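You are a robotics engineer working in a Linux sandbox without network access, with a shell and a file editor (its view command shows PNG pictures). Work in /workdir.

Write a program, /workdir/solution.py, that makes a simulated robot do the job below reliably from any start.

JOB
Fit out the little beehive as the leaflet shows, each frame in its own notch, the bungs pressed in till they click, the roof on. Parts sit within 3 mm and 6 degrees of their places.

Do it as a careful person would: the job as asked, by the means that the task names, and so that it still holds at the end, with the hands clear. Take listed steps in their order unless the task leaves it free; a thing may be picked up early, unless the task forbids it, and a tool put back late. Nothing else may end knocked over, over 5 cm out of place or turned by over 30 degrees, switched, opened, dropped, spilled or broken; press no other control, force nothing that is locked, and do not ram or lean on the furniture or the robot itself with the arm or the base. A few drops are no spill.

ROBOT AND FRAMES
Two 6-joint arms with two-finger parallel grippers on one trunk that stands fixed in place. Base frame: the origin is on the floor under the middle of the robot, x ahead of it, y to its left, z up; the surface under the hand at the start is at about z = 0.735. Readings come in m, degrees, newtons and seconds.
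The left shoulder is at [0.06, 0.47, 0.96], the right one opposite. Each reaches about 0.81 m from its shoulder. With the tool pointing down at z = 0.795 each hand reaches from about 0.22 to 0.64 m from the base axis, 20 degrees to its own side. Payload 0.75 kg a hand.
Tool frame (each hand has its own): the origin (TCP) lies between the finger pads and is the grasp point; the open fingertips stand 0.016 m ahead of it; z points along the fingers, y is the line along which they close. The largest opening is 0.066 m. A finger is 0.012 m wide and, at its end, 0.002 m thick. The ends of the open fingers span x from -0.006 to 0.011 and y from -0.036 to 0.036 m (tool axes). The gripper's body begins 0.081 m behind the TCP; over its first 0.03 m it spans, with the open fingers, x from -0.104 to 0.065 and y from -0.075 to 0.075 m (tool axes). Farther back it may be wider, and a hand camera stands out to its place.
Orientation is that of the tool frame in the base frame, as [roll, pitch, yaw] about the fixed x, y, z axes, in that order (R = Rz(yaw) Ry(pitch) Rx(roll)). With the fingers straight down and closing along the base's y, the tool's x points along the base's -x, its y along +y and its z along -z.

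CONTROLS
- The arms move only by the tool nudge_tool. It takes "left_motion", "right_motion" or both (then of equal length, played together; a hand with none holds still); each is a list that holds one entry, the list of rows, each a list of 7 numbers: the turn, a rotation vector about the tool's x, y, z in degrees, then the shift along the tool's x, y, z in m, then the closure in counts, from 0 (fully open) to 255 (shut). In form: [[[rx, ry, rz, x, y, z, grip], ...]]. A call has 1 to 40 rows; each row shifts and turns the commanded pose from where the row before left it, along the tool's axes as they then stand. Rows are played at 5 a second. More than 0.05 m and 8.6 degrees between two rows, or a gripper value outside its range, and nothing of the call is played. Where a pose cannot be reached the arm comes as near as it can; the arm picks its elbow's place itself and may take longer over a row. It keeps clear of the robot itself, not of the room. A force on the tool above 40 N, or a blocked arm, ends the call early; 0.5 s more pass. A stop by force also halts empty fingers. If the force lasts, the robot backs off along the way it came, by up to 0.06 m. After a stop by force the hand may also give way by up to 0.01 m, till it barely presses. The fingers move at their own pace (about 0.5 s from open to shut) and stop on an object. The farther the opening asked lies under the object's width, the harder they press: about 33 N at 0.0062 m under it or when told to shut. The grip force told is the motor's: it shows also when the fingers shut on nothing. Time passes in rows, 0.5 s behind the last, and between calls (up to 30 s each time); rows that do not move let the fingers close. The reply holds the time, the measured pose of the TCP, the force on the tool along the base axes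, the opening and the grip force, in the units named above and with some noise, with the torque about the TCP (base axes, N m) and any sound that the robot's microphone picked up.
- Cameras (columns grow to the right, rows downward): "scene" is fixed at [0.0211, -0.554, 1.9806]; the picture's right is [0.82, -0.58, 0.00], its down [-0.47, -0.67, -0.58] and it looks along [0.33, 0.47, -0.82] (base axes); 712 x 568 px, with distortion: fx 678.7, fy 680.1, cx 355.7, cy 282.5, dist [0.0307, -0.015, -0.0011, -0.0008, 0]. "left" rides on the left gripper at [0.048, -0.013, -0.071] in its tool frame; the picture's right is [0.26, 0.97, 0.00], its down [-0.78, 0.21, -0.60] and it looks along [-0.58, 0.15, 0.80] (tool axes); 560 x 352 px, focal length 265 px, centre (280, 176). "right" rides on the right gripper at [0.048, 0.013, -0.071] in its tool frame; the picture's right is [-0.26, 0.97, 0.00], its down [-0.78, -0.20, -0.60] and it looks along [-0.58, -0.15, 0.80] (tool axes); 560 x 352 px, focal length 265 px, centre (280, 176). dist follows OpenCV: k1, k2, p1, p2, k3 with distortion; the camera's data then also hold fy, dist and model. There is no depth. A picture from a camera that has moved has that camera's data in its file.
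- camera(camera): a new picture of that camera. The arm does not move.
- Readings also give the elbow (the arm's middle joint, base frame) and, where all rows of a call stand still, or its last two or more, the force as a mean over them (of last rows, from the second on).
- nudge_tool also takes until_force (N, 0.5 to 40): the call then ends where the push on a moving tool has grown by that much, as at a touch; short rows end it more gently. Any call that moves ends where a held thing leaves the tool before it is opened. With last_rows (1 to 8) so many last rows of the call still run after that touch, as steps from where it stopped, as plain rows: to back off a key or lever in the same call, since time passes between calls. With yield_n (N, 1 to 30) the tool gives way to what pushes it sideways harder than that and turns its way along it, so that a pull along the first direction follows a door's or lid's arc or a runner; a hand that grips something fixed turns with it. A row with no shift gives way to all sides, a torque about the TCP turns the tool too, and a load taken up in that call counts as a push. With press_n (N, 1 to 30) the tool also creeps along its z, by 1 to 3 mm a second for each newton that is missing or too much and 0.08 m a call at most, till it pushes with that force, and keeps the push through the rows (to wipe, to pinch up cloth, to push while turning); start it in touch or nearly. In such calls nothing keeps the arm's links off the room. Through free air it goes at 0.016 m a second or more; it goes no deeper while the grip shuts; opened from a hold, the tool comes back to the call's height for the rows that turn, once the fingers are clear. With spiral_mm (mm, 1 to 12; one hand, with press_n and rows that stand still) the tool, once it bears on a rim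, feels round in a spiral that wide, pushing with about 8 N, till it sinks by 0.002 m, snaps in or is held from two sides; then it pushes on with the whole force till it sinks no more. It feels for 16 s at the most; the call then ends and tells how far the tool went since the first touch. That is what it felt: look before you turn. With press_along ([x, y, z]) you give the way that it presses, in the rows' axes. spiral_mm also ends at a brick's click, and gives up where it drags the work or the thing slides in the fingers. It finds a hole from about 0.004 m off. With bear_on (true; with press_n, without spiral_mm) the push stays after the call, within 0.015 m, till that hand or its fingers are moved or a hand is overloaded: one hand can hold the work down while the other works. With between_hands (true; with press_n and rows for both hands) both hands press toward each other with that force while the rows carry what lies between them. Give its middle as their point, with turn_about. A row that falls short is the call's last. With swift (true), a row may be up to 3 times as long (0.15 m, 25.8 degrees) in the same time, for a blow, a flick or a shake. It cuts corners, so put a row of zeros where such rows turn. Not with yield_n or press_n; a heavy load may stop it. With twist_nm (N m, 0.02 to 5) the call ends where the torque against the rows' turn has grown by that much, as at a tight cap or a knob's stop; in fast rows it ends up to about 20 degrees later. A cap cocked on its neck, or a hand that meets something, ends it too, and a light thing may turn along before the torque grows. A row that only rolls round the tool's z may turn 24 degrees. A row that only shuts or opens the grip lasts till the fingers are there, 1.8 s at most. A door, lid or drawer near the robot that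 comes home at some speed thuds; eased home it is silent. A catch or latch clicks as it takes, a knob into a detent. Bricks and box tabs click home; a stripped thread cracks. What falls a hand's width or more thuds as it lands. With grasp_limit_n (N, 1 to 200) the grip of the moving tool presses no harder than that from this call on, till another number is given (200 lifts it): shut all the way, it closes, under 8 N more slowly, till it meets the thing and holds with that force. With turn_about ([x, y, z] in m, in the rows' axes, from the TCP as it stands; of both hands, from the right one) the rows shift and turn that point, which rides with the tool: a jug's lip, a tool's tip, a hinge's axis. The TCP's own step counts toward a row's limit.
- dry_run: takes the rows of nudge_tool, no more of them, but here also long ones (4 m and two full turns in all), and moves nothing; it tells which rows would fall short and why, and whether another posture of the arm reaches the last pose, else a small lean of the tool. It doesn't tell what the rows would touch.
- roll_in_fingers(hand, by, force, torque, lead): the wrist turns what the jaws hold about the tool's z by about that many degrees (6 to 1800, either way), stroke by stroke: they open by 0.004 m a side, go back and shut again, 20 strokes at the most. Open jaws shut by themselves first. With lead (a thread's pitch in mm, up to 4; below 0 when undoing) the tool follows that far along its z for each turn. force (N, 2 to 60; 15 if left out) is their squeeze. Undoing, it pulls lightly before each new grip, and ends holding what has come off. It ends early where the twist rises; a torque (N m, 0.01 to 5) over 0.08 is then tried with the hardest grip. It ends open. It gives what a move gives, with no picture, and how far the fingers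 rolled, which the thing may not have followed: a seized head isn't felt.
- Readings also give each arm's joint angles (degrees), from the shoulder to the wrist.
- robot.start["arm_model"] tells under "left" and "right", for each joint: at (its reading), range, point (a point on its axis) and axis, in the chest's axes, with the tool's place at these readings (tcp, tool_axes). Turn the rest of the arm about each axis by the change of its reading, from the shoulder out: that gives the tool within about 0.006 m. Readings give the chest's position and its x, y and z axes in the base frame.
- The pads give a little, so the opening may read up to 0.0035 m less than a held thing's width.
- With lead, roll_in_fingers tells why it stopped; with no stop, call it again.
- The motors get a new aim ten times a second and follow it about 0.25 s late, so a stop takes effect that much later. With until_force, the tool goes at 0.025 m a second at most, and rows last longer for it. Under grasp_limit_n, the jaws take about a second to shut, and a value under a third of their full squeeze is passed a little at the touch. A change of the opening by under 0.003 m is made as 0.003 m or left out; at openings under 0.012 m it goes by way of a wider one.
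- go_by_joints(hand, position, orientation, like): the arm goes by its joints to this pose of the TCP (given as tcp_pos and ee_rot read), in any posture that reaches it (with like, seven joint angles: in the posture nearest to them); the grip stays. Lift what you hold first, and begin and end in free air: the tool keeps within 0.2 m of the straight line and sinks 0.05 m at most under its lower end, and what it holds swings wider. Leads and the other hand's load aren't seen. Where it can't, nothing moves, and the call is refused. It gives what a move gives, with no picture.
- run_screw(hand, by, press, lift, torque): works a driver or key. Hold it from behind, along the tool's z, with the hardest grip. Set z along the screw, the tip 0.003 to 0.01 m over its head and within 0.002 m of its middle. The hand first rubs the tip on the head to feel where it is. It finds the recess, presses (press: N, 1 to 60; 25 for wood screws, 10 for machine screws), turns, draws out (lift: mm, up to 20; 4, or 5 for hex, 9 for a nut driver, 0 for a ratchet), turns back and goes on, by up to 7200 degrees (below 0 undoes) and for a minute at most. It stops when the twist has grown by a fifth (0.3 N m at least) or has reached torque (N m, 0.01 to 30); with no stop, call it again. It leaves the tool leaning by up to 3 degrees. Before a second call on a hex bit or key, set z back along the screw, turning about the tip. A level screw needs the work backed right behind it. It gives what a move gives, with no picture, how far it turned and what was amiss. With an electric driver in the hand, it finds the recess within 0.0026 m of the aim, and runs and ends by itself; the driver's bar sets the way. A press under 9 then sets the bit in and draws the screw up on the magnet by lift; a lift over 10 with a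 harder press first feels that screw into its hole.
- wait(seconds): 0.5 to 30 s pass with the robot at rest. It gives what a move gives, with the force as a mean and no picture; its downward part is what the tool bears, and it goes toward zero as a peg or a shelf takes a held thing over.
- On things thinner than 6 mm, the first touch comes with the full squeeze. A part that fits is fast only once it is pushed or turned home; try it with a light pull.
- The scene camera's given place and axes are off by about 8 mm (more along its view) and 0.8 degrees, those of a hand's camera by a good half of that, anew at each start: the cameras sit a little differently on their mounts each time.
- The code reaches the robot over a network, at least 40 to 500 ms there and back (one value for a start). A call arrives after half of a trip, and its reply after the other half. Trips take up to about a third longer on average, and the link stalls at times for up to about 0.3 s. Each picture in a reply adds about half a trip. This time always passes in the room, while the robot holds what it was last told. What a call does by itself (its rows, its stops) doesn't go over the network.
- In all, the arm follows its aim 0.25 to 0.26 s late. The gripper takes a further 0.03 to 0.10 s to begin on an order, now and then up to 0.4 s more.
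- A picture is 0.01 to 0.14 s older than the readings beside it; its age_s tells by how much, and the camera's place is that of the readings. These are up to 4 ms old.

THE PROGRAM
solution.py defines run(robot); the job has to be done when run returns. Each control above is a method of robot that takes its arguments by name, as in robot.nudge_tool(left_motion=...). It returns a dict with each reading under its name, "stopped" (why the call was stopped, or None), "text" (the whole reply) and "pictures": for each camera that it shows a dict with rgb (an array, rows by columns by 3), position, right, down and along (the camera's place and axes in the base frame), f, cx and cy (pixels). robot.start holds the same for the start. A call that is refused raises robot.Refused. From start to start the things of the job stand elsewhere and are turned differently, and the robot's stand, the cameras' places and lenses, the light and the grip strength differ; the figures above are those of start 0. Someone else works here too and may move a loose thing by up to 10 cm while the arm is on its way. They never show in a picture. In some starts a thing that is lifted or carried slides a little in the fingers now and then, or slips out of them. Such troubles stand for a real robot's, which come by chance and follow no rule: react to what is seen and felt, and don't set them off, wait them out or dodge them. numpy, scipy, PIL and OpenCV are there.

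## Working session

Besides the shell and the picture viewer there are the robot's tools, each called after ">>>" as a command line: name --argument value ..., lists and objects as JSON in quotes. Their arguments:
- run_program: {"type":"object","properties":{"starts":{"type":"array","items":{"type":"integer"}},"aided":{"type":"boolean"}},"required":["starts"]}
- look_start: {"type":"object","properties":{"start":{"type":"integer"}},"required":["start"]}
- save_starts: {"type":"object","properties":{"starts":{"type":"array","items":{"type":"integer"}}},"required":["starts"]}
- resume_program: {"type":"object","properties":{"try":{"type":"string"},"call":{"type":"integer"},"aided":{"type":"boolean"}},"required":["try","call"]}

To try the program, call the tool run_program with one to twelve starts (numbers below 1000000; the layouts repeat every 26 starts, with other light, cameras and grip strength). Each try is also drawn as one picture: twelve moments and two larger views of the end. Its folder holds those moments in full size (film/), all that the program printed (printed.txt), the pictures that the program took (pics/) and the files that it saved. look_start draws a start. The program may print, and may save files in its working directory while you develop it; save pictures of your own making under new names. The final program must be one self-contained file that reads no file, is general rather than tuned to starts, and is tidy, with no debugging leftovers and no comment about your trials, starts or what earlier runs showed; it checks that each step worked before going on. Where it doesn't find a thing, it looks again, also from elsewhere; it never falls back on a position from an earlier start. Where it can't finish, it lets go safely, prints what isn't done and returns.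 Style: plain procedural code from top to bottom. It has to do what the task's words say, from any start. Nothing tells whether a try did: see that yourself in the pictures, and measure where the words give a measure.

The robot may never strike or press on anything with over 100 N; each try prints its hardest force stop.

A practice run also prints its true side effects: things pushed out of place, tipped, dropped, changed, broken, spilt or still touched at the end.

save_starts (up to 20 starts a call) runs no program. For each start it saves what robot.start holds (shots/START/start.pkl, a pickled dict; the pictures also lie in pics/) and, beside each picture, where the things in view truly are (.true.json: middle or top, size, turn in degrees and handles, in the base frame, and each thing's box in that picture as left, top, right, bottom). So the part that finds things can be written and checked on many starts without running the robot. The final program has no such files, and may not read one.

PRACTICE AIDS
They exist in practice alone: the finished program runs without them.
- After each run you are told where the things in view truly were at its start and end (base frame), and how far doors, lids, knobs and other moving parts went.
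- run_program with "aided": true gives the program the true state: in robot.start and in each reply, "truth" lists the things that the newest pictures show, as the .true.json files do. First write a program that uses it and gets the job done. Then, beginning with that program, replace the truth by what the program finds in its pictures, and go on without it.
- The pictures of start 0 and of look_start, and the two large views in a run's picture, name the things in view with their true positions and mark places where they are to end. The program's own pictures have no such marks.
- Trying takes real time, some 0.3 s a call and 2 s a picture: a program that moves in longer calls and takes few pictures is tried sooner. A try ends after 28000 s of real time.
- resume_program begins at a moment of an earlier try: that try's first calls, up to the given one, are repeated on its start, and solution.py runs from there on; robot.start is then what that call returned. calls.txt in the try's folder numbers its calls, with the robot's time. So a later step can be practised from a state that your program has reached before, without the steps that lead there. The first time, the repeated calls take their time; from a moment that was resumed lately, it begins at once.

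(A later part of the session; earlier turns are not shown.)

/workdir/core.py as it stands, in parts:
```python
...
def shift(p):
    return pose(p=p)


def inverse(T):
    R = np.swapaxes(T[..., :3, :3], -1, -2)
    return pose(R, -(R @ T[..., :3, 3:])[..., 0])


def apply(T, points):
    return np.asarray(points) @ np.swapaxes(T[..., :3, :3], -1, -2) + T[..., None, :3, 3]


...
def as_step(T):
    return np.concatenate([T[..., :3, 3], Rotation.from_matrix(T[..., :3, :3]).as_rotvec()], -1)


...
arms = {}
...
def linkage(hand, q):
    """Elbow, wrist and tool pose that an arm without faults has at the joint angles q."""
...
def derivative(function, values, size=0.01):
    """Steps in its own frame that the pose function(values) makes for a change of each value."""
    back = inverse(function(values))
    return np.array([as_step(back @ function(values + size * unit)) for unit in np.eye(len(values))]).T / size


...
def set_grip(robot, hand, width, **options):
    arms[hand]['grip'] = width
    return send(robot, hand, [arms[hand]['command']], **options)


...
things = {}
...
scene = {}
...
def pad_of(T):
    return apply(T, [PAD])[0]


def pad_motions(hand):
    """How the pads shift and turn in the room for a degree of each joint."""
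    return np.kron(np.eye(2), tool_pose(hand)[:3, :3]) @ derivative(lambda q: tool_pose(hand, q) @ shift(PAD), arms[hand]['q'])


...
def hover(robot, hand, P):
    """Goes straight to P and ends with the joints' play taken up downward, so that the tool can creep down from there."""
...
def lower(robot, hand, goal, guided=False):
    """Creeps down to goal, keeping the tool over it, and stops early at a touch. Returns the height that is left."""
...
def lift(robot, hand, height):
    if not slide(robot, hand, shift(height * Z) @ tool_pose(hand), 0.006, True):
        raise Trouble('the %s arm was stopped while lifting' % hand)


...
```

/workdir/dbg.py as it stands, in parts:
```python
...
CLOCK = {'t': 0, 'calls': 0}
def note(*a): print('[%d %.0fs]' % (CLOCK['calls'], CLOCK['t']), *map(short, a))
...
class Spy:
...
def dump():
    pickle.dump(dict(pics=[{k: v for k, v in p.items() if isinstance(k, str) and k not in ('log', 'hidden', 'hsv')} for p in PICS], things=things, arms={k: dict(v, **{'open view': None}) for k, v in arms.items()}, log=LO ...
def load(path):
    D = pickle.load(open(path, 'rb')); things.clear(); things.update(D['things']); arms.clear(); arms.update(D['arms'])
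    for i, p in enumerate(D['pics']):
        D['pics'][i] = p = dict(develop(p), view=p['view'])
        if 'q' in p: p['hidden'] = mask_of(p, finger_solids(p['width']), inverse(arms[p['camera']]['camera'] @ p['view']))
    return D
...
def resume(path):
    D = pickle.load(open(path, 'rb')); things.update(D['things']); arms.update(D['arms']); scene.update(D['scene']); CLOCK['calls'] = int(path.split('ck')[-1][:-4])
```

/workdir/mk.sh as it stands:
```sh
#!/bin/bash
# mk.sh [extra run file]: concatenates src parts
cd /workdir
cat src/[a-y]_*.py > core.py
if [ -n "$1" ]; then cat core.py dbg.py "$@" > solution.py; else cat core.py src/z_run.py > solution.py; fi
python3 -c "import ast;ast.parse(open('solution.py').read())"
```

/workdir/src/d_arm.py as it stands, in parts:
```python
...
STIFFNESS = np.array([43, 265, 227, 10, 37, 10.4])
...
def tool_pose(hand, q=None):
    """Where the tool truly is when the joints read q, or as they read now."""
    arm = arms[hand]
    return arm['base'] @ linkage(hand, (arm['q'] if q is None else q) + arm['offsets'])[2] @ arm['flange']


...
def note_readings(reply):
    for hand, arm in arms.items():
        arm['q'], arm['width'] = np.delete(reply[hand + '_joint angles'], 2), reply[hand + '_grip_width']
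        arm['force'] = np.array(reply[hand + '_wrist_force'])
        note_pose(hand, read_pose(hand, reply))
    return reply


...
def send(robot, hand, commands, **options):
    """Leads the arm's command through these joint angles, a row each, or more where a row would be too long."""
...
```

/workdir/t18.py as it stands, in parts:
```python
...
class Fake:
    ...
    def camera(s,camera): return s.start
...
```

View /workdir/v/m.png

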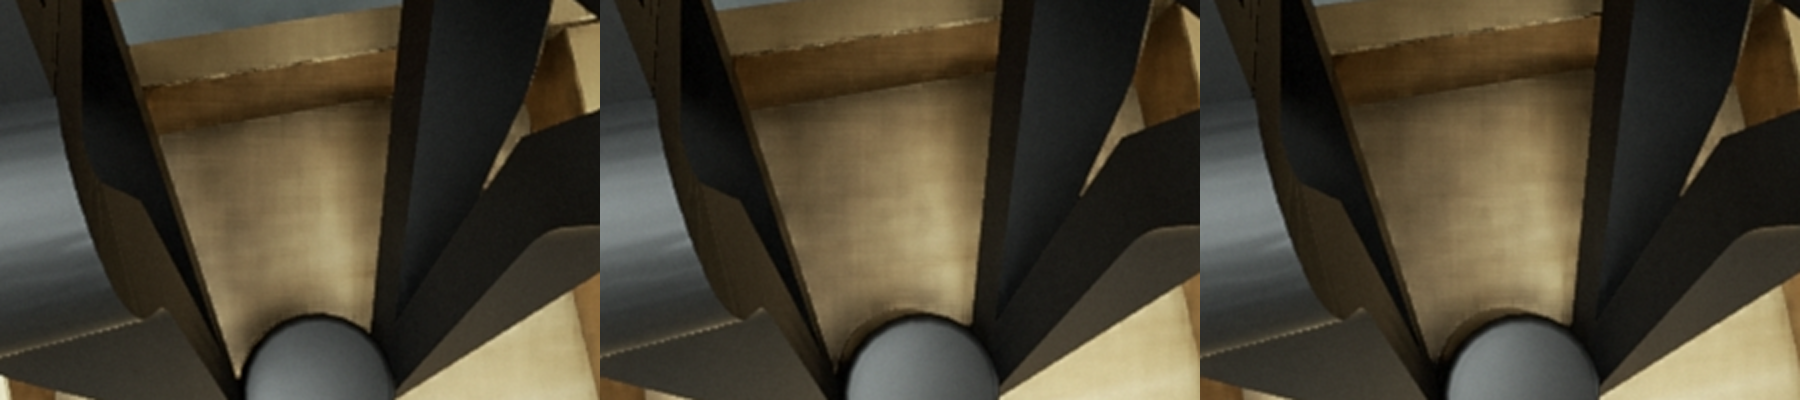

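```bash
cd /workdir && cat > t40.py <<'EOF'
exec(open('core.py').read()); exec(open('dbg.py').read())
D=pickle.load(open('runs/026_start16/log.pkl','rb')); arms.update(D['arms'])
L=D['log']
def jac(hand,q):
    T=linkage(hand,q)[2]
    return np.kron(np.eye(2),T[:3,:3])@derivative(lambda q: linkage(hand,q)[2],q)*np.degrees(1)
for a,b in zip(L,L[1:]):
    if 133<=a['call']<=152:
        hand='right'; r=a['r']; q,cmd=b['before'][hand]
        w=np.r_[r[hand+'_wrist_force'],r[hand+'_torque']]
        print(a['call'],'q',q,'cmd-q',cmd-q,'tau',-jac(hand,q).T@w,'w',w)
EOF
python3 t40.py
```

```text
133 q [  48.97   51.77   44.33  -30.87   66.12 -124.8 ] cmd-q [ 0.05 -0.39  0.35 -0.07 -0.22  0.04] tau [ 0.22  2.8   2.11  0.48  0.64 -0.03] w [ 2.9   2.3   4.4  -0.11  0.18 -0.13]
134 q [  48.94   51.74   45.06  -30.73   65.37 -124.82] cmd-q [ 0.05 -0.21  0.04 -0.24  0.26  0.21] tau [-0.24  1.65  1.33  0.25  0.43 -0.04] w [ 1.7   2.3   2.6  -0.16  0.09 -0.17]
135 q [  48.94   52.15   45.03  -30.88   65.35 -124.87] cmd-q [-0.01 -0.51  0.37 -0.17  0.09  0.42] tau [-0.24  0.43 -0.2  -0.14 -0.4  -0.03] w [-2.4  -1.6   0.9   0.08  0.03  0.02]
136 q [  48.93   52.12   45.2   -30.96   65.35 -124.87] cmd-q [-0.04 -0.46  0.43 -0.13 -0.08  0.59] tau [-0.37  1.88  1.71  0.17  0.75 -0.05] w [ 2.8   3.4   2.8  -0.07  0.21 -0.12]
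137 q [  48.92   52.2    45.33  -31.03   65.16 -124.81] cmd-q [-0.05 -0.45  0.41 -0.09 -0.07  0.72] tau [-0.91  2.23  1.98  0.2   0.9   0.01] w [ 2.5   4.2   3.3  -0.13  0.14 -0.09]
138 q [  48.93   52.21   45.52  -31.14   64.95 -124.67] cmd-q [-0.07 -0.38  0.35  0.   -0.03  0.79] tau [ 0.15  1.25 -0.57  0.1  -1.18  0.04] w [-5.9  -5.6   2.6   0.08 -0.15  0.12]
139 q [  48.94   52.21   45.53  -31.15   64.94 -124.62] cmd-q [-0.09 -0.3   0.47  0.01 -0.19  0.94] tau [-0.34  1.56 -0.01  0.08 -0.76  0.09] w [-4.5  -3.4   3.    0.01 -0.05  0.12]
140 q [  48.89   52.18   45.94  -31.21   64.39 -123.95] cmd-q [-0.05 -0.2   0.18  0.06  0.19  0.45] tau [-2.34  6.9   5.39  0.67  2.11  0.02] w [ 4.3   8.7  10.2  -0.18  0.15 -0.11]
142 q [  48.96   52.19   46.04  -31.49   64.25 -123.7 ] cmd-q [-0.14 -0.13  0.19  0.33  0.23  0.27] tau [-2.1   6.77  5.3   0.69  2.07  0.  ] w [ 4.5   8.4  10.   -0.16  0.17 -0.12]
143 q [  48.96   52.04   46.42  -31.68   63.85 -123.4 ] cmd-q [-0.17  0.08 -0.04  0.5   0.52  0.04] tau [-0.36  5.03  2.83  0.65  0.49  0.01] w [-0.8  -0.2   7.7   0.15 -0.12  0.12]
144 q [  48.92   52.03   46.32  -31.4    64.05 -123.48] cmd-q [-0.14  0.13  0.25  0.2   0.22  0.2 ] tau [ 0.09  3.54  1.32  0.53 -0.46  0.04] w [-3.1  -2.9   6.   -0.04 -0.09  0.03]
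145 q [  48.72   52.07   46.1   -30.66   64.12 -123.51] cmd-q [0.07 0.51 0.75 1.04 0.41 0.23] tau [ 1.23  6.87  3.19  1.31 -0.28 -0.02] w [-2.2  -4.4  11.1   0.01 -0.24  0.  ]
146 q [  48.47   52.03   46.14  -29.63   64.06 -123.58] cmd-q [0.32 0.97 1.   1.6  0.74 0.31] tau [ 0.77 10.23  7.29  2.02  2.35  0.02] w [ 7.3   4.6  14.9  -0.02 -0.28  0.03]
147 q [  48.28   51.79   46.53  -28.47   64.04 -123.58] cmd-q [0.51 1.62 0.88 2.02 1.04 0.3 ] tau [ 1.57 10.12  5.48  1.95  0.61  0.04] w [-0.1  -3.7  15.6   0.16 -0.5   0.18]
148 q [  48.     51.75   46.52  -27.21   64.11 -123.72] cmd-q [0.79 2.08 1.18 2.35 1.24 0.44] tau [ 2.23 11.64  7.08  2.37  1.52  0.05] w [ 3.9  -1.7  17.4   0.21 -0.55  0.21]
149 q [  47.79   51.74   46.43  -26.19   64.33 -123.91] cmd-q [1.   2.51 1.54 2.92 1.29 0.63] tau [ 3.33 15.04 10.37  3.35  2.89  0.13] w [12.    3.4  22.5  -0.26 -0.3   0.01]
150 q [  47.47   51.75   46.05  -24.81   64.68 -124.7 ] cmd-q [1.32 2.91 2.21 3.12 1.21 1.42] tau [ 4.83 12.98  7.18  3.29  0.83  0.24] w [ 4.2  -7.   20.1   0.   -0.66  0.29]
151 q [  47.2    51.72   46.05  -23.89   64.45 -125.01] cmd-q [ 0.   -1.75 -0.27  0.   -0.15  0.  ] tau [ 0.37  0.77 -0.38  0.14 -0.82  0.01] w [-3.2  -3.5   1.8  -0.04 -0.03 -0.01]
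152 q [  48.88   52.28   46.43  -30.67   64.48 -122.78] cmd-q [-0.1  -0.12  0.14 -0.54 -0.22 -0.5 ] tau [-0.08  4.14  0.94 -0.04 -1.02 -0.18] w [-6.9  -5.9   7.2   0.45  0.11  0.07]
```

```bash
cd /workdir
sed -i 's/^STIFFNESS = .*/STIFFNESS = np.array([200, 265, 227, 57, 60, 10])/' src/d_arm.py && cat > x9.py <<'EOF'
def run(robot):
    robot = Spy(robot)
    try:
        resume('/workdir/runs/026_start16/ck114.pkl')
        r = note_readings(robot.wait(seconds=0.5))
        hand = 'right'; arm = arms[hand]; arm['grip'] = 0
        arm['command'] = np.array([48.78, 52.16, 46.57, -31.2, 64.27, -123.28])
        def show(tag):
            r = CLOCK['last']
            note(tag, arm['force'], pad_of(tool_pose(hand)) * 1000, arm['q'], [k for k in r if not k.startswith(('left', 'right', 'chest')) and k not in ('stopped', 'text', 't', 'truth', 'pictures')],
                [l for l in r['text'].split('\n') if not l.startswith(('left_', 'right_', 'chest', 't:', 'right joints'))])
            p = robot.camera(camera='right')
            for t in p.get('truth') or []:
                if 'bung' in str(t.get('name')) and t['centre'][2] > 0.8: print('    ', t['centre'], t['tilt'], t['foot_top_z'])
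        show('start')
        goal = tool_pose(hand)
        for k in range(14):
            now, motions = tool_pose(hand), pad_motions(hand)
            error, twist = pad_of(goal) - pad_of(now), as_step(goal @ inverse(now))[3:]
            step = -2.5 * motions[2] * np.degrees(1) ** 2 / STIFFNESS + np.linalg.solve(motions, np.r_[0.7 * error[:2], 0, 0.4 * twist])
            ok = send(robot, hand, [arm['command'] + step])
            show('press %d' % k)
            if not ok or arm['force'][2] > 34: break
    finally:
        dump()
EOF
./mk.sh x9.py
```

```text
(no output)
```

>>> resume_program --try "026_start16" --call 144 --aided true

```text
start 16: the program ran to its end; ended at 365 s after 26 calls; force stops 0; side effects: hive crown is still touched; hive bung1 is still touched; picture: runs/028_start16/film.png
truly, at the start (base frame, m): mating hive box middle [0.526, 0.015, 0.802], turned -90.0 degrees; honey frame middle [0.633, 0.358, 0.785], turned -90.0 degrees; foundation frame middle [0.633, 0.202, 0.785], turned -90.0 degrees; brood frame middle [0.633, 0.41, 0.785], turned -90.0 degrees; foundation frame middle [0.633, 0.254, 0.785], turned -90.0 degrees; honey frame middle [0.633, 0.306, 0.785], turned -90.0 degrees; queen excluder middle [0.455, -0.17, 0.787], turned -90.0 degrees; frame feeder middle [0.455, -0.235, 0.786], turned -90.0 degrees; landing board middle [0.42, -0.36, 0.754], turned -90.0 degrees; entrance block middle [0.49, -0.37, 0.766], turned -90.0 degrees; crown board middle [0.419, 0.294, 0.757], turned -38.0 degrees; hive roof middle [0.623, -0.282, 0.773], turned -90.0 degrees; feed hole bung middle [0.485, -0.3, 0.755], turned -90.0 degrees; feed hole bung middle [0.36, -0.407, 0.746], turned 166.0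 degrees; hive parts board middle [0.545, 0.015, 0.745], turned -90.0 degrees
truly, at the end (base frame, m): mating hive box middle [0.526, 0.015, 0.802], turned -90.0 degrees; honey frame middle [0.633, 0.358, 0.785], turned -90.0 degrees; foundation frame middle [0.633, 0.202, 0.785], turned -90.0 degrees; brood frame middle [0.633, 0.41, 0.785], turned -90.0 degrees; foundation frame middle [0.633, 0.254, 0.785], turned -90.0 degrees; honey frame middle [0.633, 0.306, 0.785], turned -90.0 degrees; queen excluder middle [0.455, -0.17, 0.787], turned -90.0 degrees; frame feeder middle [0.455, -0.235, 0.786], turned -90.0 degrees; landing board middle [0.42, -0.36, 0.754], turned -90.0 degrees; entrance block middle [0.49, -0.37, 0.766], turned -90.0 degrees; crown board middle [0.556, 0.014, 0.872], turned -90.0 degrees; hive roof middle [0.623, -0.282, 0.773], turned -90.0 degrees; feed hole bung middle [0.233, 0.008, 0.746], turned -17.0 degrees; feed hole bung middle [0.555, -0.055, 0.872], turned 14.0 degrees; hive parts board middle [0.545, 0.015, 0.745], turned -90.0 degrees; beehive leaflet middle [0.82, 0.015, 0.868], turned -90.0 degrees
[115 354s] start [ 5.4  8.8 12.2] [546.74 -58.88 878.56] [  48.93   52.2    46.24  -31.58   64.09 -123.68] [] []
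     [0.556, -0.055, 0.876] 2 [0.864, 0.887]
[117 354s] press 0 [-7.8 -9.2  7.5] [546.68 -58.97 878.68] [  48.88   52.22   46.1   -31.33   64.23 -123.76] [] []
     [0.556, -0.055, 0.876] 2 [0.864, 0.887]
[119 355s] press 1 [ 1.5  3.8 10.5] [546.67 -58.97 878.68] [  48.87   52.22   46.09  -31.29   64.23 -123.78] [] []
     [0.556, -0.055, 0.875] 2 [0.864, 0.887]
[121 356s] press 2 [ 8.2 12.3 17. ] [546.81 -59.22 877.88] [  48.92   52.13   46.53  -31.69   63.85 -123.29] [] []
     [0.556, -0.055, 0.875] 3 [0.863, 0.887]
[123 357s] press 3 [ 3.3  4.9 14.5] [546.7  -59.31 877.97] [  48.92   52.15   46.45  -31.65   63.97 -123.41] [] []
     [0.556, -0.055, 0.875] 3 [0.863, 0.887]
[125 358s] press 4 [ 3.5  3.4 15.8] [546.69 -59.28 877.98] [  48.9    52.18   46.36  -31.53   64.04 -123.6 ] [] []
     [0.556, -0.055, 0.875] 3 [0.863, 0.886]
[127 359s] press 5 [ 0.  -3.4 17.4] [546.59 -59.32 877.79] [  48.86   52.17   46.36  -31.37   64.04 -123.98] [] []
     [0.556, -0.055, 0.875] 3 [0.863, 0.887]
[129 360s] press 6 [ 0.2 -0.8 19.7] [546.47 -59.36 877.64] [  48.87   52.2    46.33  -31.36   64.1  -123.99] [] []
     [0.556, -0.055, 0.875] 3 [0.862, 0.887]
[131 361s] press 7 [ 3.   2.8 21.5] [545.99 -59.31 876.65] [  48.87   52.24   46.38  -31.24   64.11 -123.95] [] []
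     [0.555, -0.055, 0.874] 5 [0.861, 0.887]
[133 362s] press 8 [ 1.  -0.8 22.2] [545.38 -59.53 874.49] [  48.9    52.45   46.31  -31.21   64.27 -123.78] [] []
     [0.555, -0.055, 0.873] 6 [0.859, 0.886]
[135 363s] press 9 [ 0.8 -0.3 27.3] [545.39 -59.5  874.39] [  48.9    52.42   46.42  -31.25   64.16 -123.71] [] []
     [0.555, -0.055, 0.872] 6 [0.859, 0.886]
[137 364s] press 10 [ -7.7 -11.5  24.6] [545.39 -59.56 874.45] [  48.95   52.75   45.72  -31.24   64.83 -123.7 ] [] []
     [0.555, -0.055, 0.872] 6 [0.859, 0.886]
[139 365s] press 11 [ 9.3 11.3 37. ] [545.5  -59.58 874.24] [  48.99   52.71   45.9   -31.48   64.65 -123.4 ] [] []
     [0.555, -0.055, 0.872] 6 [0.859, 0.886]
```

```bash
cd /workdir && cut -c1-220 runs/028_start16/printed.txt
```

```text
[115 354s] start [ 5.4  8.8 12.2] [546.74 -58.88 878.56] [  48.93   52.2    46.24  -31.58   64.09 -123.68] [] []
     [0.556, -0.055, 0.876] 2 [0.864, 0.887]
[117 354s] press 0 [-7.8 -9.2  7.5] [546.68 -58.97 878.68] [  48.88   52.22   46.1   -31.33   64.23 -123.76] [] []
     [0.556, -0.055, 0.876] 2 [0.864, 0.887]
[119 355s] press 1 [ 1.5  3.8 10.5] [546.67 -58.97 878.68] [  48.87   52.22   46.09  -31.29   64.23 -123.78] [] []
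     [0.556, -0.055, 0.875] 2 [0.864, 0.887]
[121 356s] press 2 [ 8.2 12.3 17. ] [546.81 -59.22 877.88] [  48.92   52.13   46.53  -31.69   63.85 -123.29] [] []
     [0.556, -0.055, 0.875] 3 [0.863, 0.887]
[123 357s] press 3 [ 3.3  4.9 14.5] [546.7  -59.31 877.97] [  48.92   52.15   46.45  -31.65   63.97 -123.41] [] []
     [0.556, -0.055, 0.875] 3 [0.863, 0.887]
[125 358s] press 4 [ 3.5  3.4 15.8] [546.69 -59.28 877.98] [  48.9    52.18   46.36  -31.53   64.04 -123.6 ] [] []
     [0.556, -0.055, 0.875] 3 [0.863, 0.886]
[127 359s] press 5 [ 0.  -3.4 17.4] [546.59 -59.32 877.79] [  48.86   52.17   46.36  -31.37   64.04 -123.98] [] []
     [0.556, -0.055, 0.875] 3 [0.863, 0.887]
[129 360s] press 6 [ 0.2 -0.8 19.7] [546.47 -59.36 877.64] [  48.87   52.2    46.33  -31.36   64.1  -123.99] [] []
     [0.556, -0.055, 0.875] 3 [0.862, 0.887]
[131 361s] press 7 [ 3.   2.8 21.5] [545.99 -59.31 876.65] [  48.87   52.24   46.38  -31.24   64.11 -123.95] [] []
     [0.555, -0.055, 0.874] 5 [0.861, 0.887]
[133 362s] press 8 [ 1.  -0.8 22.2] [545.38 -59.53 874.49] [  48.9    52.45   46.31  -31.21   64.27 -123.78] [] []
     [0.555, -0.055, 0.873] 6 [0.859, 0.886]
[135 363s] press 9 [ 0.8 -0.3 27.3] [545.39 -59.5  874.39] [  48.9    52.42   46.42  -31.25   64.16 -123.71] [] []
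     [0.555, -0.055, 0.872] 6 [0.859, 0.886]
[137 364s] press 10 [ -7.7 -11.5  24.6] [545.39 -59.56 874.45] [  48.95   52.75   45.72  -31.24   64.83 -123.7 ] [] []
     [0.555, -0.055, 0.872] 6 [0.859, 0.886]
[139 365s] press 11 [ 9.3 11.3 37. ] [545.5  -59.58 874.24] [  48.99   52.71   45.9   -31.48   64.65 -123.4 ] [] []
     [0.555, -0.055, 0.872] 6 [0.859, 0.886]
```

```bash
cd /workdir && tail -4 runs/028_start16/calls.txt && cat > x9.py <<'EOF'
def run(robot):
    robot = Spy(robot)
    try:
        resume('/workdir/runs/026_start16/ck114.pkl')
        r = note_readings(robot.wait(seconds=0.5))
        hand = 'right'; arm = arms[hand]; arm['grip'] = 0
        arm['command'] = np.array([48.78, 52.16, 46.57, -31.2, 64.27, -123.28])
        def odd(r):
            return [k for k in r if not k.startswith(('left', 'right', 'chest')) and k not in ('stopped', 'text', 't', 'truth', 'pictures')], [l[:100] for l in r['text'].split('\n') if not l.startswith(('left_', 'right_', 'chest', 't:', 'right joints'))]
        def show(tag):
            r = CLOCK['last']
            p = robot.camera(camera='right')
            note(tag, arm['force'], pad_of(tool_pose(hand)) * 1000, odd(r), odd(p), [(t['centre'], t['tilt'], t['foot_top_z']) for t in p.get('truth') or [] if 'bung' in str(t.get('name')) and t['centre'][2] > 0.8])
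        show('start')
        P = tool_pose(hand)
        set_grip(robot, hand, 0.04); show('open')
        lift(robot, hand, 0.03); show('up')
        set_grip(robot, hand, 0); show('shut')
        top = (things['crown board']['pose'] @ shift([0, 0, 0.0036 + 0.022]))
        top = min([apply(top, [[0, y, 0]])[0] for y in (-0.0695, 0.0695)], key=lambda p: p[1])
        tips = apply(P, [[0.008, 0, 0.0162], [-0.00155, 0, 0.0156]])
        tip = tips[tips[:, 2].argmin()]
        goal = shift(top - tip) @ P
        note('top', top, tip, goal)
        hover(robot, hand, shift(0.018 * Z) @ goal)
        note('left', lower(robot, hand, goal)); show('touch')
        goal = tool_pose(hand)
        for k in range(14):
            now, motions = tool_pose(hand), pad_motions(hand)
            error, twist = pad_of(goal) - pad_of(now), as_step(goal @ inverse(now))[3:]
            step = -3 * motions[2] * np.degrees(1) ** 2 / STIFFNESS + np.linalg.solve(motions, np.r_[0.7 * error[:2], 0, 0.4 * twist])
            ok = send(robot, hand, [arm['command'] + step])
            show('press %d' % k)
            if not ok or arm['force'][2] > 34: break
        lift(robot, hand, 0.03); show('up')
    finally:
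        dump()
EOF
./mk.sh x9.py
```

```text
167 363.7 s nudge_tool
168 363.8 s camera
169 364.6 s nudge_tool
170 364.7 s camera
```

>>> resume_program --try "026_start16" --call 144 --aided true

```text
start 16: the program ran to its end; ended at 377 s after 41 calls; force stops 0; side effects: none; picture: runs/029_start16/film.png
truly, at the start (base frame, m): mating hive box middle [0.526, 0.015, 0.802], turned -90.0 degrees; honey frame middle [0.633, 0.358, 0.785], turned -90.0 degrees; foundation frame middle [0.633, 0.202, 0.785], turned -90.0 degrees; brood frame middle [0.633, 0.41, 0.785], turned -90.0 degrees; foundation frame middle [0.633, 0.254, 0.785], turned -90.0 degrees; honey frame middle [0.633, 0.306, 0.785], turned -90.0 degrees; queen excluder middle [0.455, -0.17, 0.787], turned -90.0 degrees; frame feeder middle [0.455, -0.235, 0.786], turned -90.0 degrees; landing board middle [0.42, -0.36, 0.754], turned -90.0 degrees; entrance block middle [0.49, -0.37, 0.766], turned -90.0 degrees; crown board middle [0.419, 0.294, 0.757], turned -38.0 degrees; hive roof middle [0.623, -0.282, 0.773], turned -90.0 degrees; feed hole bung middle [0.485, -0.3, 0.755], turned -90.0 degrees; feed hole bung middle [0.36, -0.407, 0.746], turned 166.0 degrees; hive parts board middle [0.545, 0.015, 0.745], turned -90.0 degrees
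truly, at the end (base frame, m): mating hive box middle [0.526, 0.015, 0.802], turned -90.0 degrees; honey frame middle [0.633, 0.358, 0.785], turned -90.0 degrees; foundation frame middle [0.633, 0.202, 0.785], turned -90.0 degrees; brood frame middle [0.633, 0.41, 0.785], turned -90.0 degrees; foundation frame middle [0.633, 0.254, 0.785], turned -90.0 degrees; honey frame middle [0.633, 0.306, 0.785], turned -90.0 degrees; queen excluder middle [0.455, -0.17, 0.787], turned -90.0 degrees; frame feeder middle [0.455, -0.235, 0.786], turned -90.0 degrees; landing board middle [0.42, -0.36, 0.754], turned -90.0 degrees; entrance block middle [0.49, -0.37, 0.766], turned -90.0 degrees; crown board middle [0.556, 0.014, 0.872], turned -90.0 degrees; hive roof middle [0.623, -0.282, 0.773], turned -90.0 degrees; feed hole bung middle [0.233, 0.008, 0.746], turned -17.0 degrees; feed hole bung middle [0.556, -0.056, 0.871], turned 14.0 degrees; hive parts board middle [0.545, 0.015, 0.745], turned -90.0 degrees; beehive leaflet middle [0.82, 0.015, 0.868], turned -90.0 degrees
87])]
[120 357s] up [-1.2 -2.  -4.5] [546.64 -58.72 909.54] ([], []) (['taken'], ['taken']) [([0.556, -0.055, 0.876], 2, [0.864, 0.887])]
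[122 358s] shut [ 8.4  9.8 -1.9] [547.04 -58.42 911.16] ([], []) (['taken'], ['taken']) [([0.556, -0.055, 0.876], 2, [0.864, 0.887])]
[122 358s] top [ 0.55 -0.06  0.88] [ 0.54 -0.06  0.87] [539.  -57.6 896.8 177.4 -33.4   0.5]
   lower -0.8 1.6 -15.1 r0.4 o0 f0 | -0.5 -1.3 -14.3 r0.1 o3 f4 | -1.0 -1.6 -10.9 r0.2 o4 f3 | -0.6 -1.2 -6.3 r0.3 o2 f1 | 0.1 -0.8 -4.6 r0.6 o3 f10 | -0.1 -1.0 -4.6 r0.3 o4 f8 (6)
[128 363s] left 0.004553
[129 363s] touch [3.6 5.8 7.5] [548.4  -57.07 893.09] ([], []) (['taken'], ['taken']) [([0.556, -0.055, 0.875], 3, [0.864, 0.887])]
[131 364s] press 0 [-0.2  1.3  9.5] [548.3  -57.11 893.07] ([], []) (['taken'], ['taken']) [([0.556, -0.055, 0.875], 3, [0.864, 0.887])]
[133 365s] press 1 [ 6.7  8.  11.4] [548.21 -57.27 893.09] ([], []) (['taken'], ['taken']) [([0.556, -0.055, 0.875], 3, [0.864, 0.887])]
[135 366s] press 2 [ 6.1  9.6 14.8] [545.82 -56.74 891.52] ([], []) (['taken'], ['taken']) [([0.554, -0.055, 0.874], 10, [0.86, 0.888])]
[137 367s] press 3 [ 9.3 12.7 19.2] [545.32 -56.56 891.11] ([], []) (['taken'], ['taken']) [([0.554, -0.055, 0.874], 10, [0.86, 0.888])]
[139 368s] press 4 [-7.5 -6.9 14.7] [545.35 -56.59 891.21] ([], []) (['taken'], ['taken']) [([0.554, -0.055, 0.874], 10, [0.86, 0.888])]
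[141 369s] press 5 [-10.4 -10.   18.2] [545.42 -56.63 891.12] ([], []) (['taken'], ['taken']) [([0.554, -0.055, 0.874], 10, [0.86, 0.888])]
[143 370s] press 6 [-5.1 -0.4 23.2] [545.39 -56.59 891.01] ([], []) (['taken'], ['taken']) [([0.554, -0.055, 0.874], 10, [0.86, 0.888])]
[145 371s] press 7 [-5.8  0.1 25.9] [545.76 -56.52 890.6 ] ([], []) (['taken'], ['taken']) [([0.554, -0.055, 0.874], 11, [0.859, 0.888])]
[147 372s] press 8 [ 2.9  5.4 27. ] [548.39 -58.51 888.63] (['heard'], ['heard: snap']) (['taken'], ['taken']) [([0.556, -0.056, 0.871], 1, [0.86, 0.882])]
[149 373s] press 9 [-6.2 -1.8 31.6] [549.02 -58.51 888.04] ([], []) (['taken'], ['taken']) [([0.556, -0.056, 0.871], 0, [0.86, 0.882])]
[151 374s] press 10 [-3.9 -1.4 32.4] [548.89 -58.63 888.14] ([], []) (['taken'], ['taken']) [([0.556, -0.056, 0.871], 0, [0.86, 0.882])]
[153 375s] press 11 [ 4.6  6.7 36.1] [548.9  -58.67 888.11] ([], []) (['taken'], ['taken']) [([0.556, -0.056, 0.871], 0, [0.86, 0.882])]
[155 377s] up [ 0.1 -0.1 -5.1] [552.54 -60.64 922.5 ] ([], []) (['taken'], ['taken']) [([0.556, -0.056, 0.871], 0, [0.86, 0.882])]
```

```bash
cd /workdir
cat > t41.py <<'EOF'
import pickle,glob,numpy as np
for f in sorted(glob.glob('runs/0*/log.pkl')):
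    try: D=pickle.load(open(f,'rb'))
    except Exception as e: continue
    if not isinstance(D,dict) or 'pics' not in D: continue
    seen=[];first=True;out=[]
    st=int(f.split('start')[1].split('/')[0])
    import json
    T0=json.load(open(glob.glob('shots/%d/pics/*scene.true.json'%(st%26))[0]))
    T0=T0 if isinstance(T0,list) else T0.get('things',T0)
    for p in D['pics']:
        for t in p.get('truth') or []:
            c=np.array(t['centre']); same=[np.array(u['centre']) for u in T0 if u['name']==t['name']]
            if same and min(np.linalg.norm(c-s) for s in same)>0.004 and not any(n==t['name'] and np.linalg.norm(c-d)<0.004 for n,d in seen):
                seen.append((t['name'],c)); out.append((p.get('call'),t['name'],(c-min(same,key=lambda s:np.linalg.norm(c-s))).round(3).tolist()))
    print(f,len(D['pics']),sum(bool(p.get('truth')) for p in D['pics']),out[:4])
EOF
python3 t41.py
```

```text
runs/013_start6/log.pkl 23 23 []
runs/014_start6/log.pkl 0 0 []
runs/015_start6/log.pkl 0 0 []
runs/016_start6/log.pkl 0 0 []
runs/017_start6/log.pkl 0 0 []
runs/018_start6/log.pkl 0 0 []
runs/019_start0/log.pkl 19 19 []
runs/019_start1/log.pkl 20 20 []
runs/019_start10/log.pkl 20 20 []
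runs/019_start13/log.pkl 20 20 []
runs/019_start14/log.pkl 20 20 []
runs/019_start17/log.pkl 20 20 []
runs/019_start20/log.pkl 20 20 []
runs/019_start21/log.pkl 20 20 []
runs/019_start23/log.pkl 20 20 []
runs/019_start3/log.pkl 20 20 []
runs/019_start5/log.pkl 20 20 []
runs/019_start8/log.pkl 20 20 []
runs/020_start16/log.pkl 39 0 []
runs/021_start16/log.pkl 0 0 []
runs/022_start16/log.pkl 0 0 []
runs/022_start4/log.pkl 0 0 []
runs/023_start16/log.pkl 0 0 []
runs/023_start4/log.pkl 0 0 []
runs/024_start16/log.pkl 14 0 []
runs/025_start16/log.pkl 21 0 []
runs/026_start16/log.pkl 24 0 []
runs/027_start16/log.pkl 0 0 []
runs/028_start16/log.pkl 0 0 []
runs/029_start16/log.pkl 0 0 []
```

```bash
cd /workdir && cat > x9.py <<'EOF'
def run(robot):
    robot = Spy(robot)
    try:
        resume('/workdir/runs/026_start16/ck114.pkl')
        r = note_readings(robot.wait(seconds=0.5))
        hand = 'right'; arm = arms[hand]; arm['grip'] = 0
        arm['command'] = np.array([48.78, 52.16, 46.57, -31.2, 64.27, -123.28])
        def show(tag):
            r = CLOCK['last']
            p = robot.camera(camera='right')
            note(tag, arm['force'], pad_of(tool_pose(hand)) * 1000, repr(r.get('heard')), [(t['centre'], t['tilt'], t['foot_top_z']) for t in p.get('truth') or [] if 'bung' in str(t.get('name')) and t['centre'][2] > 0.8])
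            return r.get('heard')
        goal = tool_pose(hand)
        across = np.cross(goal[:3, 1], Z)
        for k in range(11):
            now, motions = tool_pose(hand), pad_motions(hand)
            error, twist = pad_of(goal) - pad_of(now), as_step(goal @ inverse(now))[3:]
            give = motions[:3] * np.degrees(1) ** 2 / STIFFNESS
            middle = arm['command'] - 3 * give[2] + np.linalg.solve(motions, np.r_[0.7 * error[:2], 0, 0.4 * twist])
            heard = None
            for s in (1, -1, 0):
                ok = send(robot, hand, [middle + s * (2 + 0.6 * k) * across @ give])
                heard = show('press %d %d' % (k, s)) or heard
            if heard or not ok or arm['force'][2] > 34: break
    finally:
        dump()
EOF
./mk.sh x9.py
```

```text
(no output)
```

>>> resume_program --try "026_start16" --call 144 --aided true

```text
start 16: the program ran to its end; ended at 379 s after 55 calls; force stops 1, the hardest at 44 N; side effects: hive crown is still touched; hive bung1 is still touched; picture: runs/030_start16/film.png
truly, at the start (base frame, m): mating hive box middle [0.526, 0.015, 0.802], turned -90.0 degrees; honey frame middle [0.633, 0.358, 0.785], turned -90.0 degrees; foundation frame middle [0.633, 0.202, 0.785], turned -90.0 degrees; brood frame middle [0.633, 0.41, 0.785], turned -90.0 degrees; foundation frame middle [0.633, 0.254, 0.785], turned -90.0 degrees; honey frame middle [0.633, 0.306, 0.785], turned -90.0 degrees; queen excluder middle [0.455, -0.17, 0.787], turned -90.0 degrees; frame feeder middle [0.455, -0.235, 0.786], turned -90.0 degrees; landing board middle [0.42, -0.36, 0.754], turned -90.0 degrees; entrance block middle [0.49, -0.37, 0.766], turned -90.0 degrees; crown board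 middle [0.419, 0.294, 0.757], turned -38.0 degrees; hive roof middle [0.623, -0.282, 0.773], turned -90.0 degrees; feed hole bung middle [0.485, -0.3, 0.755], turned -90.0 degrees; feed hole bung middle [0.36, -0.407, 0.746], turned 166.0 degrees; hive parts board middle [0.545, 0.015, 0.745], turned -90.0 degrees
truly, at the end (base frame, m): mating hive box middle [0.526, 0.015, 0.802], turned -90.0 degrees; honey frame middle [0.633, 0.358, 0.785], turned -90.0 degrees; foundation frame middle [0.633, 0.202, 0.785], turned -90.0 degrees; brood frame middle [0.633, 0.41, 0.785], turned -90.0 degrees; foundation frame middle [0.633, 0.254, 0.785], turned -90.0 degrees; honey frame middle [0.633, 0.306, 0.785], turned -90.0 degrees; queen excluder middle [0.455, -0.17, 0.787], turned -90.0 degrees; frame feeder middle [0.455, -0.235, 0.786], turned -90.0 degrees; landing board middle [0.42, -0.36, 0.754], turned -90.0 degrees; entrance block middle [0.49, -0.37, 0.766], turned -90.0 degrees; crown board middle [0.556, 0.014, 0.872], turned -90.0 degrees; hive roof middle [0.623, -0.282, 0.773], turned -90.0 degrees; feed hole bung middle [0.233, 0.008, 0.746], turned -17.0 degrees; feed hole bung middle [0.554, -0.055, 0.873], turned 13.0 degrees; hive parts board middle [0.545, 0.015, 0.745], turned -90.0 degrees; beehive leaflet middle [0.82, 0.015, 0.868], turned -90.0 degrees
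 None [([0.556, -0.055, 0.875], 3, [0.863, 0.886])]
[131 361s] press 2 -1 [-11.   -8.   13.2] [546.83 -59.05 877.74] None [([0.556, -0.055, 0.875], 3, [0.863, 0.886])]
[133 362s] press 2 0 [ 1.3  4.  17.8] [546.81 -59.16 877.65] None [([0.556, -0.055, 0.875], 3, [0.863, 0.886])]
[135 363s] press 3 1 [13.3 12.8 18.5] [546.29 -59.26 877.15] None [([0.556, -0.055, 0.874], 4, [0.862, 0.886])]
[137 364s] press 3 -1 [-11.3  -7.9  14.7] [546.39 -59.05 876.99] None [([0.556, -0.055, 0.874], 4, [0.862, 0.886])]
[139 364s] press 3 0 [11.  13.4 19.7] [546.32 -59.22 876.81] None [([0.556, -0.055, 0.874], 4, [0.862, 0.886])]
[141 365s] press 4 1 [18.3 15.3 22.5] [544.65 -59.66 874.68] None [([0.554, -0.055, 0.873], 8, [0.859, 0.886])]
[143 366s] press 4 -1 [-0.3  5.1 18.5] [544.85 -59.44 874.51] None [([0.554, -0.055, 0.873], 8, [0.859, 0.886])]
[145 367s] press 4 0 [ 9.  12.8 23.2] [544.98 -59.53 874.42] None [([0.554, -0.055, 0.873], 8, [0.859, 0.886])]
[147 368s] press 5 1 [16.7 15.8 27. ] [544.85 -59.64 874.41] None [([0.554, -0.055, 0.873], 7, [0.859, 0.886])]
[149 369s] press 5 -1 [-13.5  -8.5  20.4] [544.24 -59.74 874.29] None [([0.554, -0.056, 0.873], 7, [0.859, 0.886])]
[151 370s] press 5 0 [-3.4 -1.9 22.9] [544.36 -59.82 874.2 ] None [([0.554, -0.056, 0.873], 7, [0.859, 0.886])]
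[153 371s] press 6 1 [ 0.9 -4.7 25. ] [543.97 -60.07 874.48] None [([0.553, -0.056, 0.873], 7, [0.859, 0.886])]
[155 372s] press 6 -1 [-12.8  -6.   23.1] [544.18 -59.71 874.26] None [([0.553, -0.056, 0.873], 7, [0.859, 0.886])]
[157 373s] press 6 0 [ 5.5  8.6 29.3] [544.15 -59.83 874.24] None [([0.553, -0.056, 0.873], 7, [0.859, 0.886])]
[159 374s] press 7 1 [-1.5 -5.1 32.2] [544.23 -59.97 874.33] None [([0.554, -0.056, 0.873], 7, [0.859, 0.886])]
[161 375s] press 7 -1 [-12.9  -4.7  27.1] [544.33 -59.7  874.26] None [([0.554, -0.056, 0.873], 7, [0.859, 0.886])]
[163 376s] press 7 0 [-5.4 -2.  30.8] [544.45 -59.79 874.25] None [([0.554, -0.056, 0.873], 7, [0.859, 0.886])]
[165 377s] press 8 1 [ -6.5 -13.4  26.2] [544.26 -59.89 874.45] None [([0.554, -0.056, 0.873], 7, [0.859, 0.886])]
[167 378s] press 8 -1 [-15.9  -8.4  30.7] [544.46 -59.7  874.24] None [([0.554, -0.056, 0.873], 7, [0.859, 0.886])]
[168 379s] STOP stopped in row 1 (right hand): the force on the tool passed its limit at 44 N (the readings are from after the stop); the commanded pose is now the measured one []
[169 379s] press 8 0 [-3.1 -3.6  2.8] [544.62 -59.28 873.86] None [([0.554, -0.055, 0.873], 7, [0.859, 0.886])]
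```

```bash
cd /workdir && cut -c1-220 runs/030_start16/printed.txt | head -20
```

```text
[117 354s] press 0 1 [ 2.9  3.7 11.4] [546.62 -58.9  878.57] None [([0.556, -0.055, 0.875], 2, [0.864, 0.887])]
[119 355s] press 0 -1 [-5.7 -2.4  9.5] [546.7  -58.91 878.57] None [([0.556, -0.055, 0.875], 2, [0.864, 0.887])]
[121 356s] press 0 0 [-0.4  0.5 11.2] [546.7  -58.91 878.57] None [([0.556, -0.055, 0.875], 2, [0.864, 0.887])]
[123 357s] press 1 1 [10.8 11.9 16.5] [546.63 -59.27 878.17] None [([0.556, -0.055, 0.875], 2, [0.863, 0.887])]
[125 358s] press 1 -1 [-10.4  -9.3  10.1] [546.7  -59.08 878.15] None [([0.556, -0.055, 0.875], 2, [0.863, 0.887])]
[127 359s] press 1 0 [-6.6 -6.8 11.2] [546.84 -59.12 878.16] None [([0.556, -0.055, 0.875], 2, [0.863, 0.887])]
[129 360s] press 2 1 [12.9 12.2 19. ] [546.59 -59.24 877.76] None [([0.556, -0.055, 0.875], 3, [0.863, 0.886])]
[131 361s] press 2 -1 [-11.   -8.   13.2] [546.83 -59.05 877.74] None [([0.556, -0.055, 0.875], 3, [0.863, 0.886])]
[133 362s] press 2 0 [ 1.3  4.  17.8] [546.81 -59.16 877.65] None [([0.556, -0.055, 0.875], 3, [0.863, 0.886])]
[135 363s] press 3 1 [13.3 12.8 18.5] [546.29 -59.26 877.15] None [([0.556, -0.055, 0.874], 4, [0.862, 0.886])]
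[137 364s] press 3 -1 [-11.3  -7.9  14.7] [546.39 -59.05 876.99] None [([0.556, -0.055, 0.874], 4, [0.862, 0.886])]
[139 364s] press 3 0 [11.  13.4 19.7] [546.32 -59.22 876.81] None [([0.556, -0.055, 0.874], 4, [0.862, 0.886])]
[141 365s] press 4 1 [18.3 15.3 22.5] [544.65 -59.66 874.68] None [([0.554, -0.055, 0.873], 8, [0.859, 0.886])]
[143 366s] press 4 -1 [-0.3  5.1 18.5] [544.85 -59.44 874.51] None [([0.554, -0.055, 0.873], 8, [0.859, 0.886])]
[145 367s] press 4 0 [ 9.  12.8 23.2] [544.98 -59.53 874.42] None [([0.554, -0.055, 0.873], 8, [0.859, 0.886])]
[147 368s] press 5 1 [16.7 15.8 27. ] [544.85 -59.64 874.41] None [([0.554, -0.055, 0.873], 7, [0.859, 0.886])]
[149 369s] press 5 -1 [-13.5  -8.5  20.4] [544.24 -59.74 874.29] None [([0.554, -0.056, 0.873], 7, [0.859, 0.886])]
[151 370s] press 5 0 [-3.4 -1.9 22.9] [544.36 -59.82 874.2 ] None [([0.554, -0.056, 0.873], 7, [0.859, 0.886])]
[153 371s] press 6 1 [ 0.9 -4.7 25. ] [543.97 -60.07 874.48] None [([0.553, -0.056, 0.873], 7, [0.859, 0.886])]
[155 372s] press 6 -1 [-12.8  -6.   23.1] [544.18 -59.71 874.26] None [([0.553, -0.056, 0.873], 7, [0.859, 0.886])]
```

```bash
cd /workdir
cat > x9.py <<'EOF'
def run(robot):
    robot = Spy(robot)
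    try:
        resume('/workdir/runs/026_start16/ck114.pkl')
        r = note_readings(robot.wait(seconds=0.5))
        hand = 'right'; arm = arms[hand]; arm['grip'] = 0
        arm['command'] = np.array([48.78, 52.16, 46.57, -31.2, 64.27, -123.28])
        def show(tag):
            r = CLOCK['last']
            p = robot.camera(camera='right')
            note(tag, arm['force'], pad_of(tool_pose(hand)) * 1000, repr(r.get('heard')), [(t['centre'], t['tilt']) for t in p.get('truth') or [] if 'bung' in str(t.get('name')) and t['centre'][2] > 0.8])
            return r.get('heard')
        P = tool_pose(hand)
        set_grip(robot, hand, 0.04)
        lift(robot, hand, 0.03)
        set_grip(robot, hand, 0.012)
        top = (things['crown board']['pose'] @ shift([0, 0, 0.0036 + 0.022]))
        top = min([apply(top, [[0, y, 0]])[0] for y in (-0.0695, 0.0695)], key=lambda p: p[1])
        tips = apply(P, [[0.008, 0, 0.0162], [-0.00155, 0, 0.0156]])
        tip = tips[tips[:, 2].argmin()]
        for off in (-0.006, 0.006, -0.006):
            goal = shift(top - tip + off * X) @ P
            hover(robot, hand, shift(0.018 * Z) @ goal)
            lower(robot, hand, goal); show('touch')
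            goal = tool_pose(hand)
            for k in range(8):
                now, motions = tool_pose(hand), pad_motions(hand)
                error, twist = pad_of(goal) - pad_of(now), as_step(goal @ inverse(now))[3:]
                step = -3 * motions[2] * np.degrees(1) ** 2 / STIFFNESS + np.linalg.solve(motions, np.r_[0.3 * error[:2], 0, 0.4 * twist])
                ok = send(robot, hand, [arm['command'] + step])
                heard = show('press %d' % k)
                if heard or not ok or arm['force'][2] > 24: break
            lift(robot, hand, 0.03); show('up')
            if heard: break
    finally:
        dump()
EOF
./mk.sh x9.py
```

```text
(no output)
```

>>> resume_program --try "026_start16" --call 144 --aided true

```text
start 16: the program ran to its end; ended at 391 s after 51 calls; force stops 0; side effects: none; picture: runs/031_start16/film.png
truly, at the start (base frame, m): mating hive box middle [0.526, 0.015, 0.802], turned -90.0 degrees; honey frame middle [0.633, 0.358, 0.785], turned -90.0 degrees; foundation frame middle [0.633, 0.202, 0.785], turned -90.0 degrees; brood frame middle [0.633, 0.41, 0.785], turned -90.0 degrees; foundation frame middle [0.633, 0.254, 0.785], turned -90.0 degrees; honey frame middle [0.633, 0.306, 0.785], turned -90.0 degrees; queen excluder middle [0.455, -0.17, 0.787], turned -90.0 degrees; frame feeder middle [0.455, -0.235, 0.786], turned -90.0 degrees; landing board middle [0.42, -0.36, 0.754], turned -90.0 degrees; entrance block middle [0.49, -0.37, 0.766], turned -90.0 degrees; crown board middle [0.419, 0.294, 0.757], turned -38.0 degrees; hive roof middle [0.623, -0.282, 0.773], turned -90.0 degrees; feed hole bung middle [0.485, -0.3, 0.755], turned -90.0 degrees; feed hole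 bung middle [0.36, -0.407, 0.746], turned 166.0 degrees; hive parts board middle [0.545, 0.015, 0.745], turned -90.0 degrees
truly, at the end (base frame, m): mating hive box middle [0.526, 0.015, 0.802], turned -90.0 degrees; honey frame middle [0.633, 0.358, 0.785], turned -90.0 degrees; foundation frame middle [0.633, 0.202, 0.785], turned -90.0 degrees; brood frame middle [0.633, 0.41, 0.785], turned -90.0 degrees; foundation frame middle [0.633, 0.254, 0.785], turned -90.0 degrees; honey frame middle [0.633, 0.306, 0.785], turned -90.0 degrees; queen excluder middle [0.455, -0.17, 0.787], turned -90.0 degrees; frame feeder middle [0.455, -0.235, 0.786], turned -90.0 degrees; landing board middle [0.42, -0.36, 0.754], turned -90.0 degrees; entrance block middle [0.49, -0.37, 0.766], turned -90.0 degrees; crown board middle [0.556, 0.015, 0.872], turned -90.0 degrees; hive roof middle [0.623, -0.282, 0.773], turned -90.0 degrees; feed hole bung middle [0.233, 0.008, 0.746], turned -17.0 degrees; feed hole bung middle [0.556, -0.055, 0.871], turned 15.0 degrees; hive parts board middle [0.545, 0.015, 0.745], turned -90.0 degrees; beehive leaflet middle [0.82, 0.015, 0.868], turned -90.0 degrees
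   lower -0.8 0.9 -18.6 r0.2 o0 f3 | -0.6 -0.1 -13.8 r0.1 o0 f3 | -0.3 -0.4 -6.5 r0.3 o0 f3 | -0.1 -0.2 -4.7 r0.3 o0 f3 | 0.0 -0.2 -4.7 r0.3 o2 f4 | 0.1 -0.2 -4.6 r0.3 o3 f5 | -0.2 -0.4 -4.6 r0.3 o5 f5 | -0.3 -0.6 -4.7 r0.2 o6 f7 (9)
[128 366s] touch [2.6 4.  7.2] [542.67 -57.45 893.25] None [([0.556, -0.055, 0.876], 2)]
[130 367s] press 0 [0.6 1.  9. ] [542.43 -57.18 892.95] None [([0.556, -0.055, 0.875], 3)]
[132 368s] press 1 [ 1.1  4.7 14. ] [540.4  -56.82 890.9 ] None [([0.555, -0.055, 0.874], 9)]
[134 369s] press 2 [ 1.1  3.  15.8] [539.89 -56.81 890.39] None [([0.554, -0.055, 0.874], 10)]
[136 370s] press 3 [ 4.2  8.6 21.2] [539.89 -56.89 889.9 ] None [([0.554, -0.055, 0.874], 11)]
[138 371s] press 4 [-9.3 -8.2 17.4] [539.85 -57.04 889.98] None [([0.554, -0.055, 0.874], 11)]
[140 372s] press 5 [ 7.7 11.2 26.5] [539.83 -57.27 889.79] None [([0.554, -0.055, 0.874], 11)]
[142 374s] up [ 0.1  0.  -5.9] [542.34 -57.4  921.46] None [([0.554, -0.055, 0.874], 11)]
   lower 0.0 -0.5 -17.7 r0.2 o0 f3 | -0.2 -0.9 -14.7 r0.1 o1 f4 | -0.8 1.2 -5.2 r0.5 o1 f3 | -0.9 1.2 -4.8 r0.5 o2 f3 | -0.9 0.2 -4.8 r0.4 o3 f5 | -1.0 -0.2 -4.6 r0.4 o5 f4 | -1.0 -0.1 -4.6 r0.4 o6 f4 | -1.5 -0.0 -4.3 r0.7 o7 f12 (10)
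[153 383s] touch [ 8.6  8.4 11.6] [555.82 -58.04 892.87] None [([0.555, -0.055, 0.874], 9)]
[155 384s] press 0 [12.5 11.3 14.4] [556.03 -58.14 892.68] None [([0.555, -0.055, 0.874], 9)]
[157 385s] press 1 [ 1.4 -0.4 12. ] [555.26 -58.49 892.64] None [([0.555, -0.055, 0.874], 8)]
[159 386s] press 2 [14.  12.9 18.9] [554.81 -58.4  892.45] None [([0.555, -0.055, 0.874], 8)]
[161 387s] press 3 [-4.2 -6.  14. ] [554.39 -59.43 890.34] None [([0.555, -0.055, 0.872], 4)]
[163 388s] press 4 [ 9.1  5.8 20.1] [555.17 -59.75 888.93] 'snap' [([0.556, -0.055, 0.871], 1)]
[165 391s] up [-1.9 -3.1 -4.3] [553.07 -53.87 924.17] None [([0.556, -0.055, 0.871], 1)]
```

```bash
cd /workdir && cut -c1-220 runs/031_start16/printed.txt | head -14
```

```text
   lower -0.8 0.9 -18.6 r0.2 o0 f3 | -0.6 -0.1 -13.8 r0.1 o0 f3 | -0.3 -0.4 -6.5 r0.3 o0 f3 | -0.1 -0.2 -4.7 r0.3 o0 f3 | 0.0 -0.2 -4.7 r0.3 o2 f4 | 0.1 -0.2 -4.6 r0.3 o3 f5 | -0.2 -0.4 -4.6 r0.3 o5 f5 | -0.3 -0.6 -4.7 r
[128 366s] touch [2.6 4.  7.2] [542.67 -57.45 893.25] None [([0.556, -0.055, 0.876], 2)]
[130 367s] press 0 [0.6 1.  9. ] [542.43 -57.18 892.95] None [([0.556, -0.055, 0.875], 3)]
[132 368s] press 1 [ 1.1  4.7 14. ] [540.4  -56.82 890.9 ] None [([0.555, -0.055, 0.874], 9)]
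[134 369s] press 2 [ 1.1  3.  15.8] [539.89 -56.81 890.39] None [([0.554, -0.055, 0.874], 10)]
[136 370s] press 3 [ 4.2  8.6 21.2] [539.89 -56.89 889.9 ] None [([0.554, -0.055, 0.874], 11)]
[138 371s] press 4 [-9.3 -8.2 17.4] [539.85 -57.04 889.98] None [([0.554, -0.055, 0.874], 11)]
[140 372s] press 5 [ 7.7 11.2 26.5] [539.83 -57.27 889.79] None [([0.554, -0.055, 0.874], 11)]
[142 374s] up [ 0.1  0.  -5.9] [542.34 -57.4  921.46] None [([0.554, -0.055, 0.874], 11)]
   lower 0.0 -0.5 -17.7 r0.2 o0 f3 | -0.2 -0.9 -14.7 r0.1 o1 f4 | -0.8 1.2 -5.2 r0.5 o1 f3 | -0.9 1.2 -4.8 r0.5 o2 f3 | -0.9 0.2 -4.8 r0.4 o3 f5 | -1.0 -0.2 -4.6 r0.4 o5 f4 | -1.0 -0.1 -4.6 r0.4 o6 f4 | -1.5 -0.0 -4.3 r0
[153 383s] touch [ 8.6  8.4 11.6] [555.82 -58.04 892.87] None [([0.555, -0.055, 0.874], 9)]
[155 384s] press 0 [12.5 11.3 14.4] [556.03 -58.14 892.68] None [([0.555, -0.055, 0.874], 9)]
[157 385s] press 1 [ 1.4 -0.4 12. ] [555.26 -58.49 892.64] None [([0.555, -0.055, 0.874], 8)]
[159 386s] press 2 [14.  12.9 18.9] [554.81 -58.4  892.45] None [([0.555, -0.055, 0.874], 8)]
```

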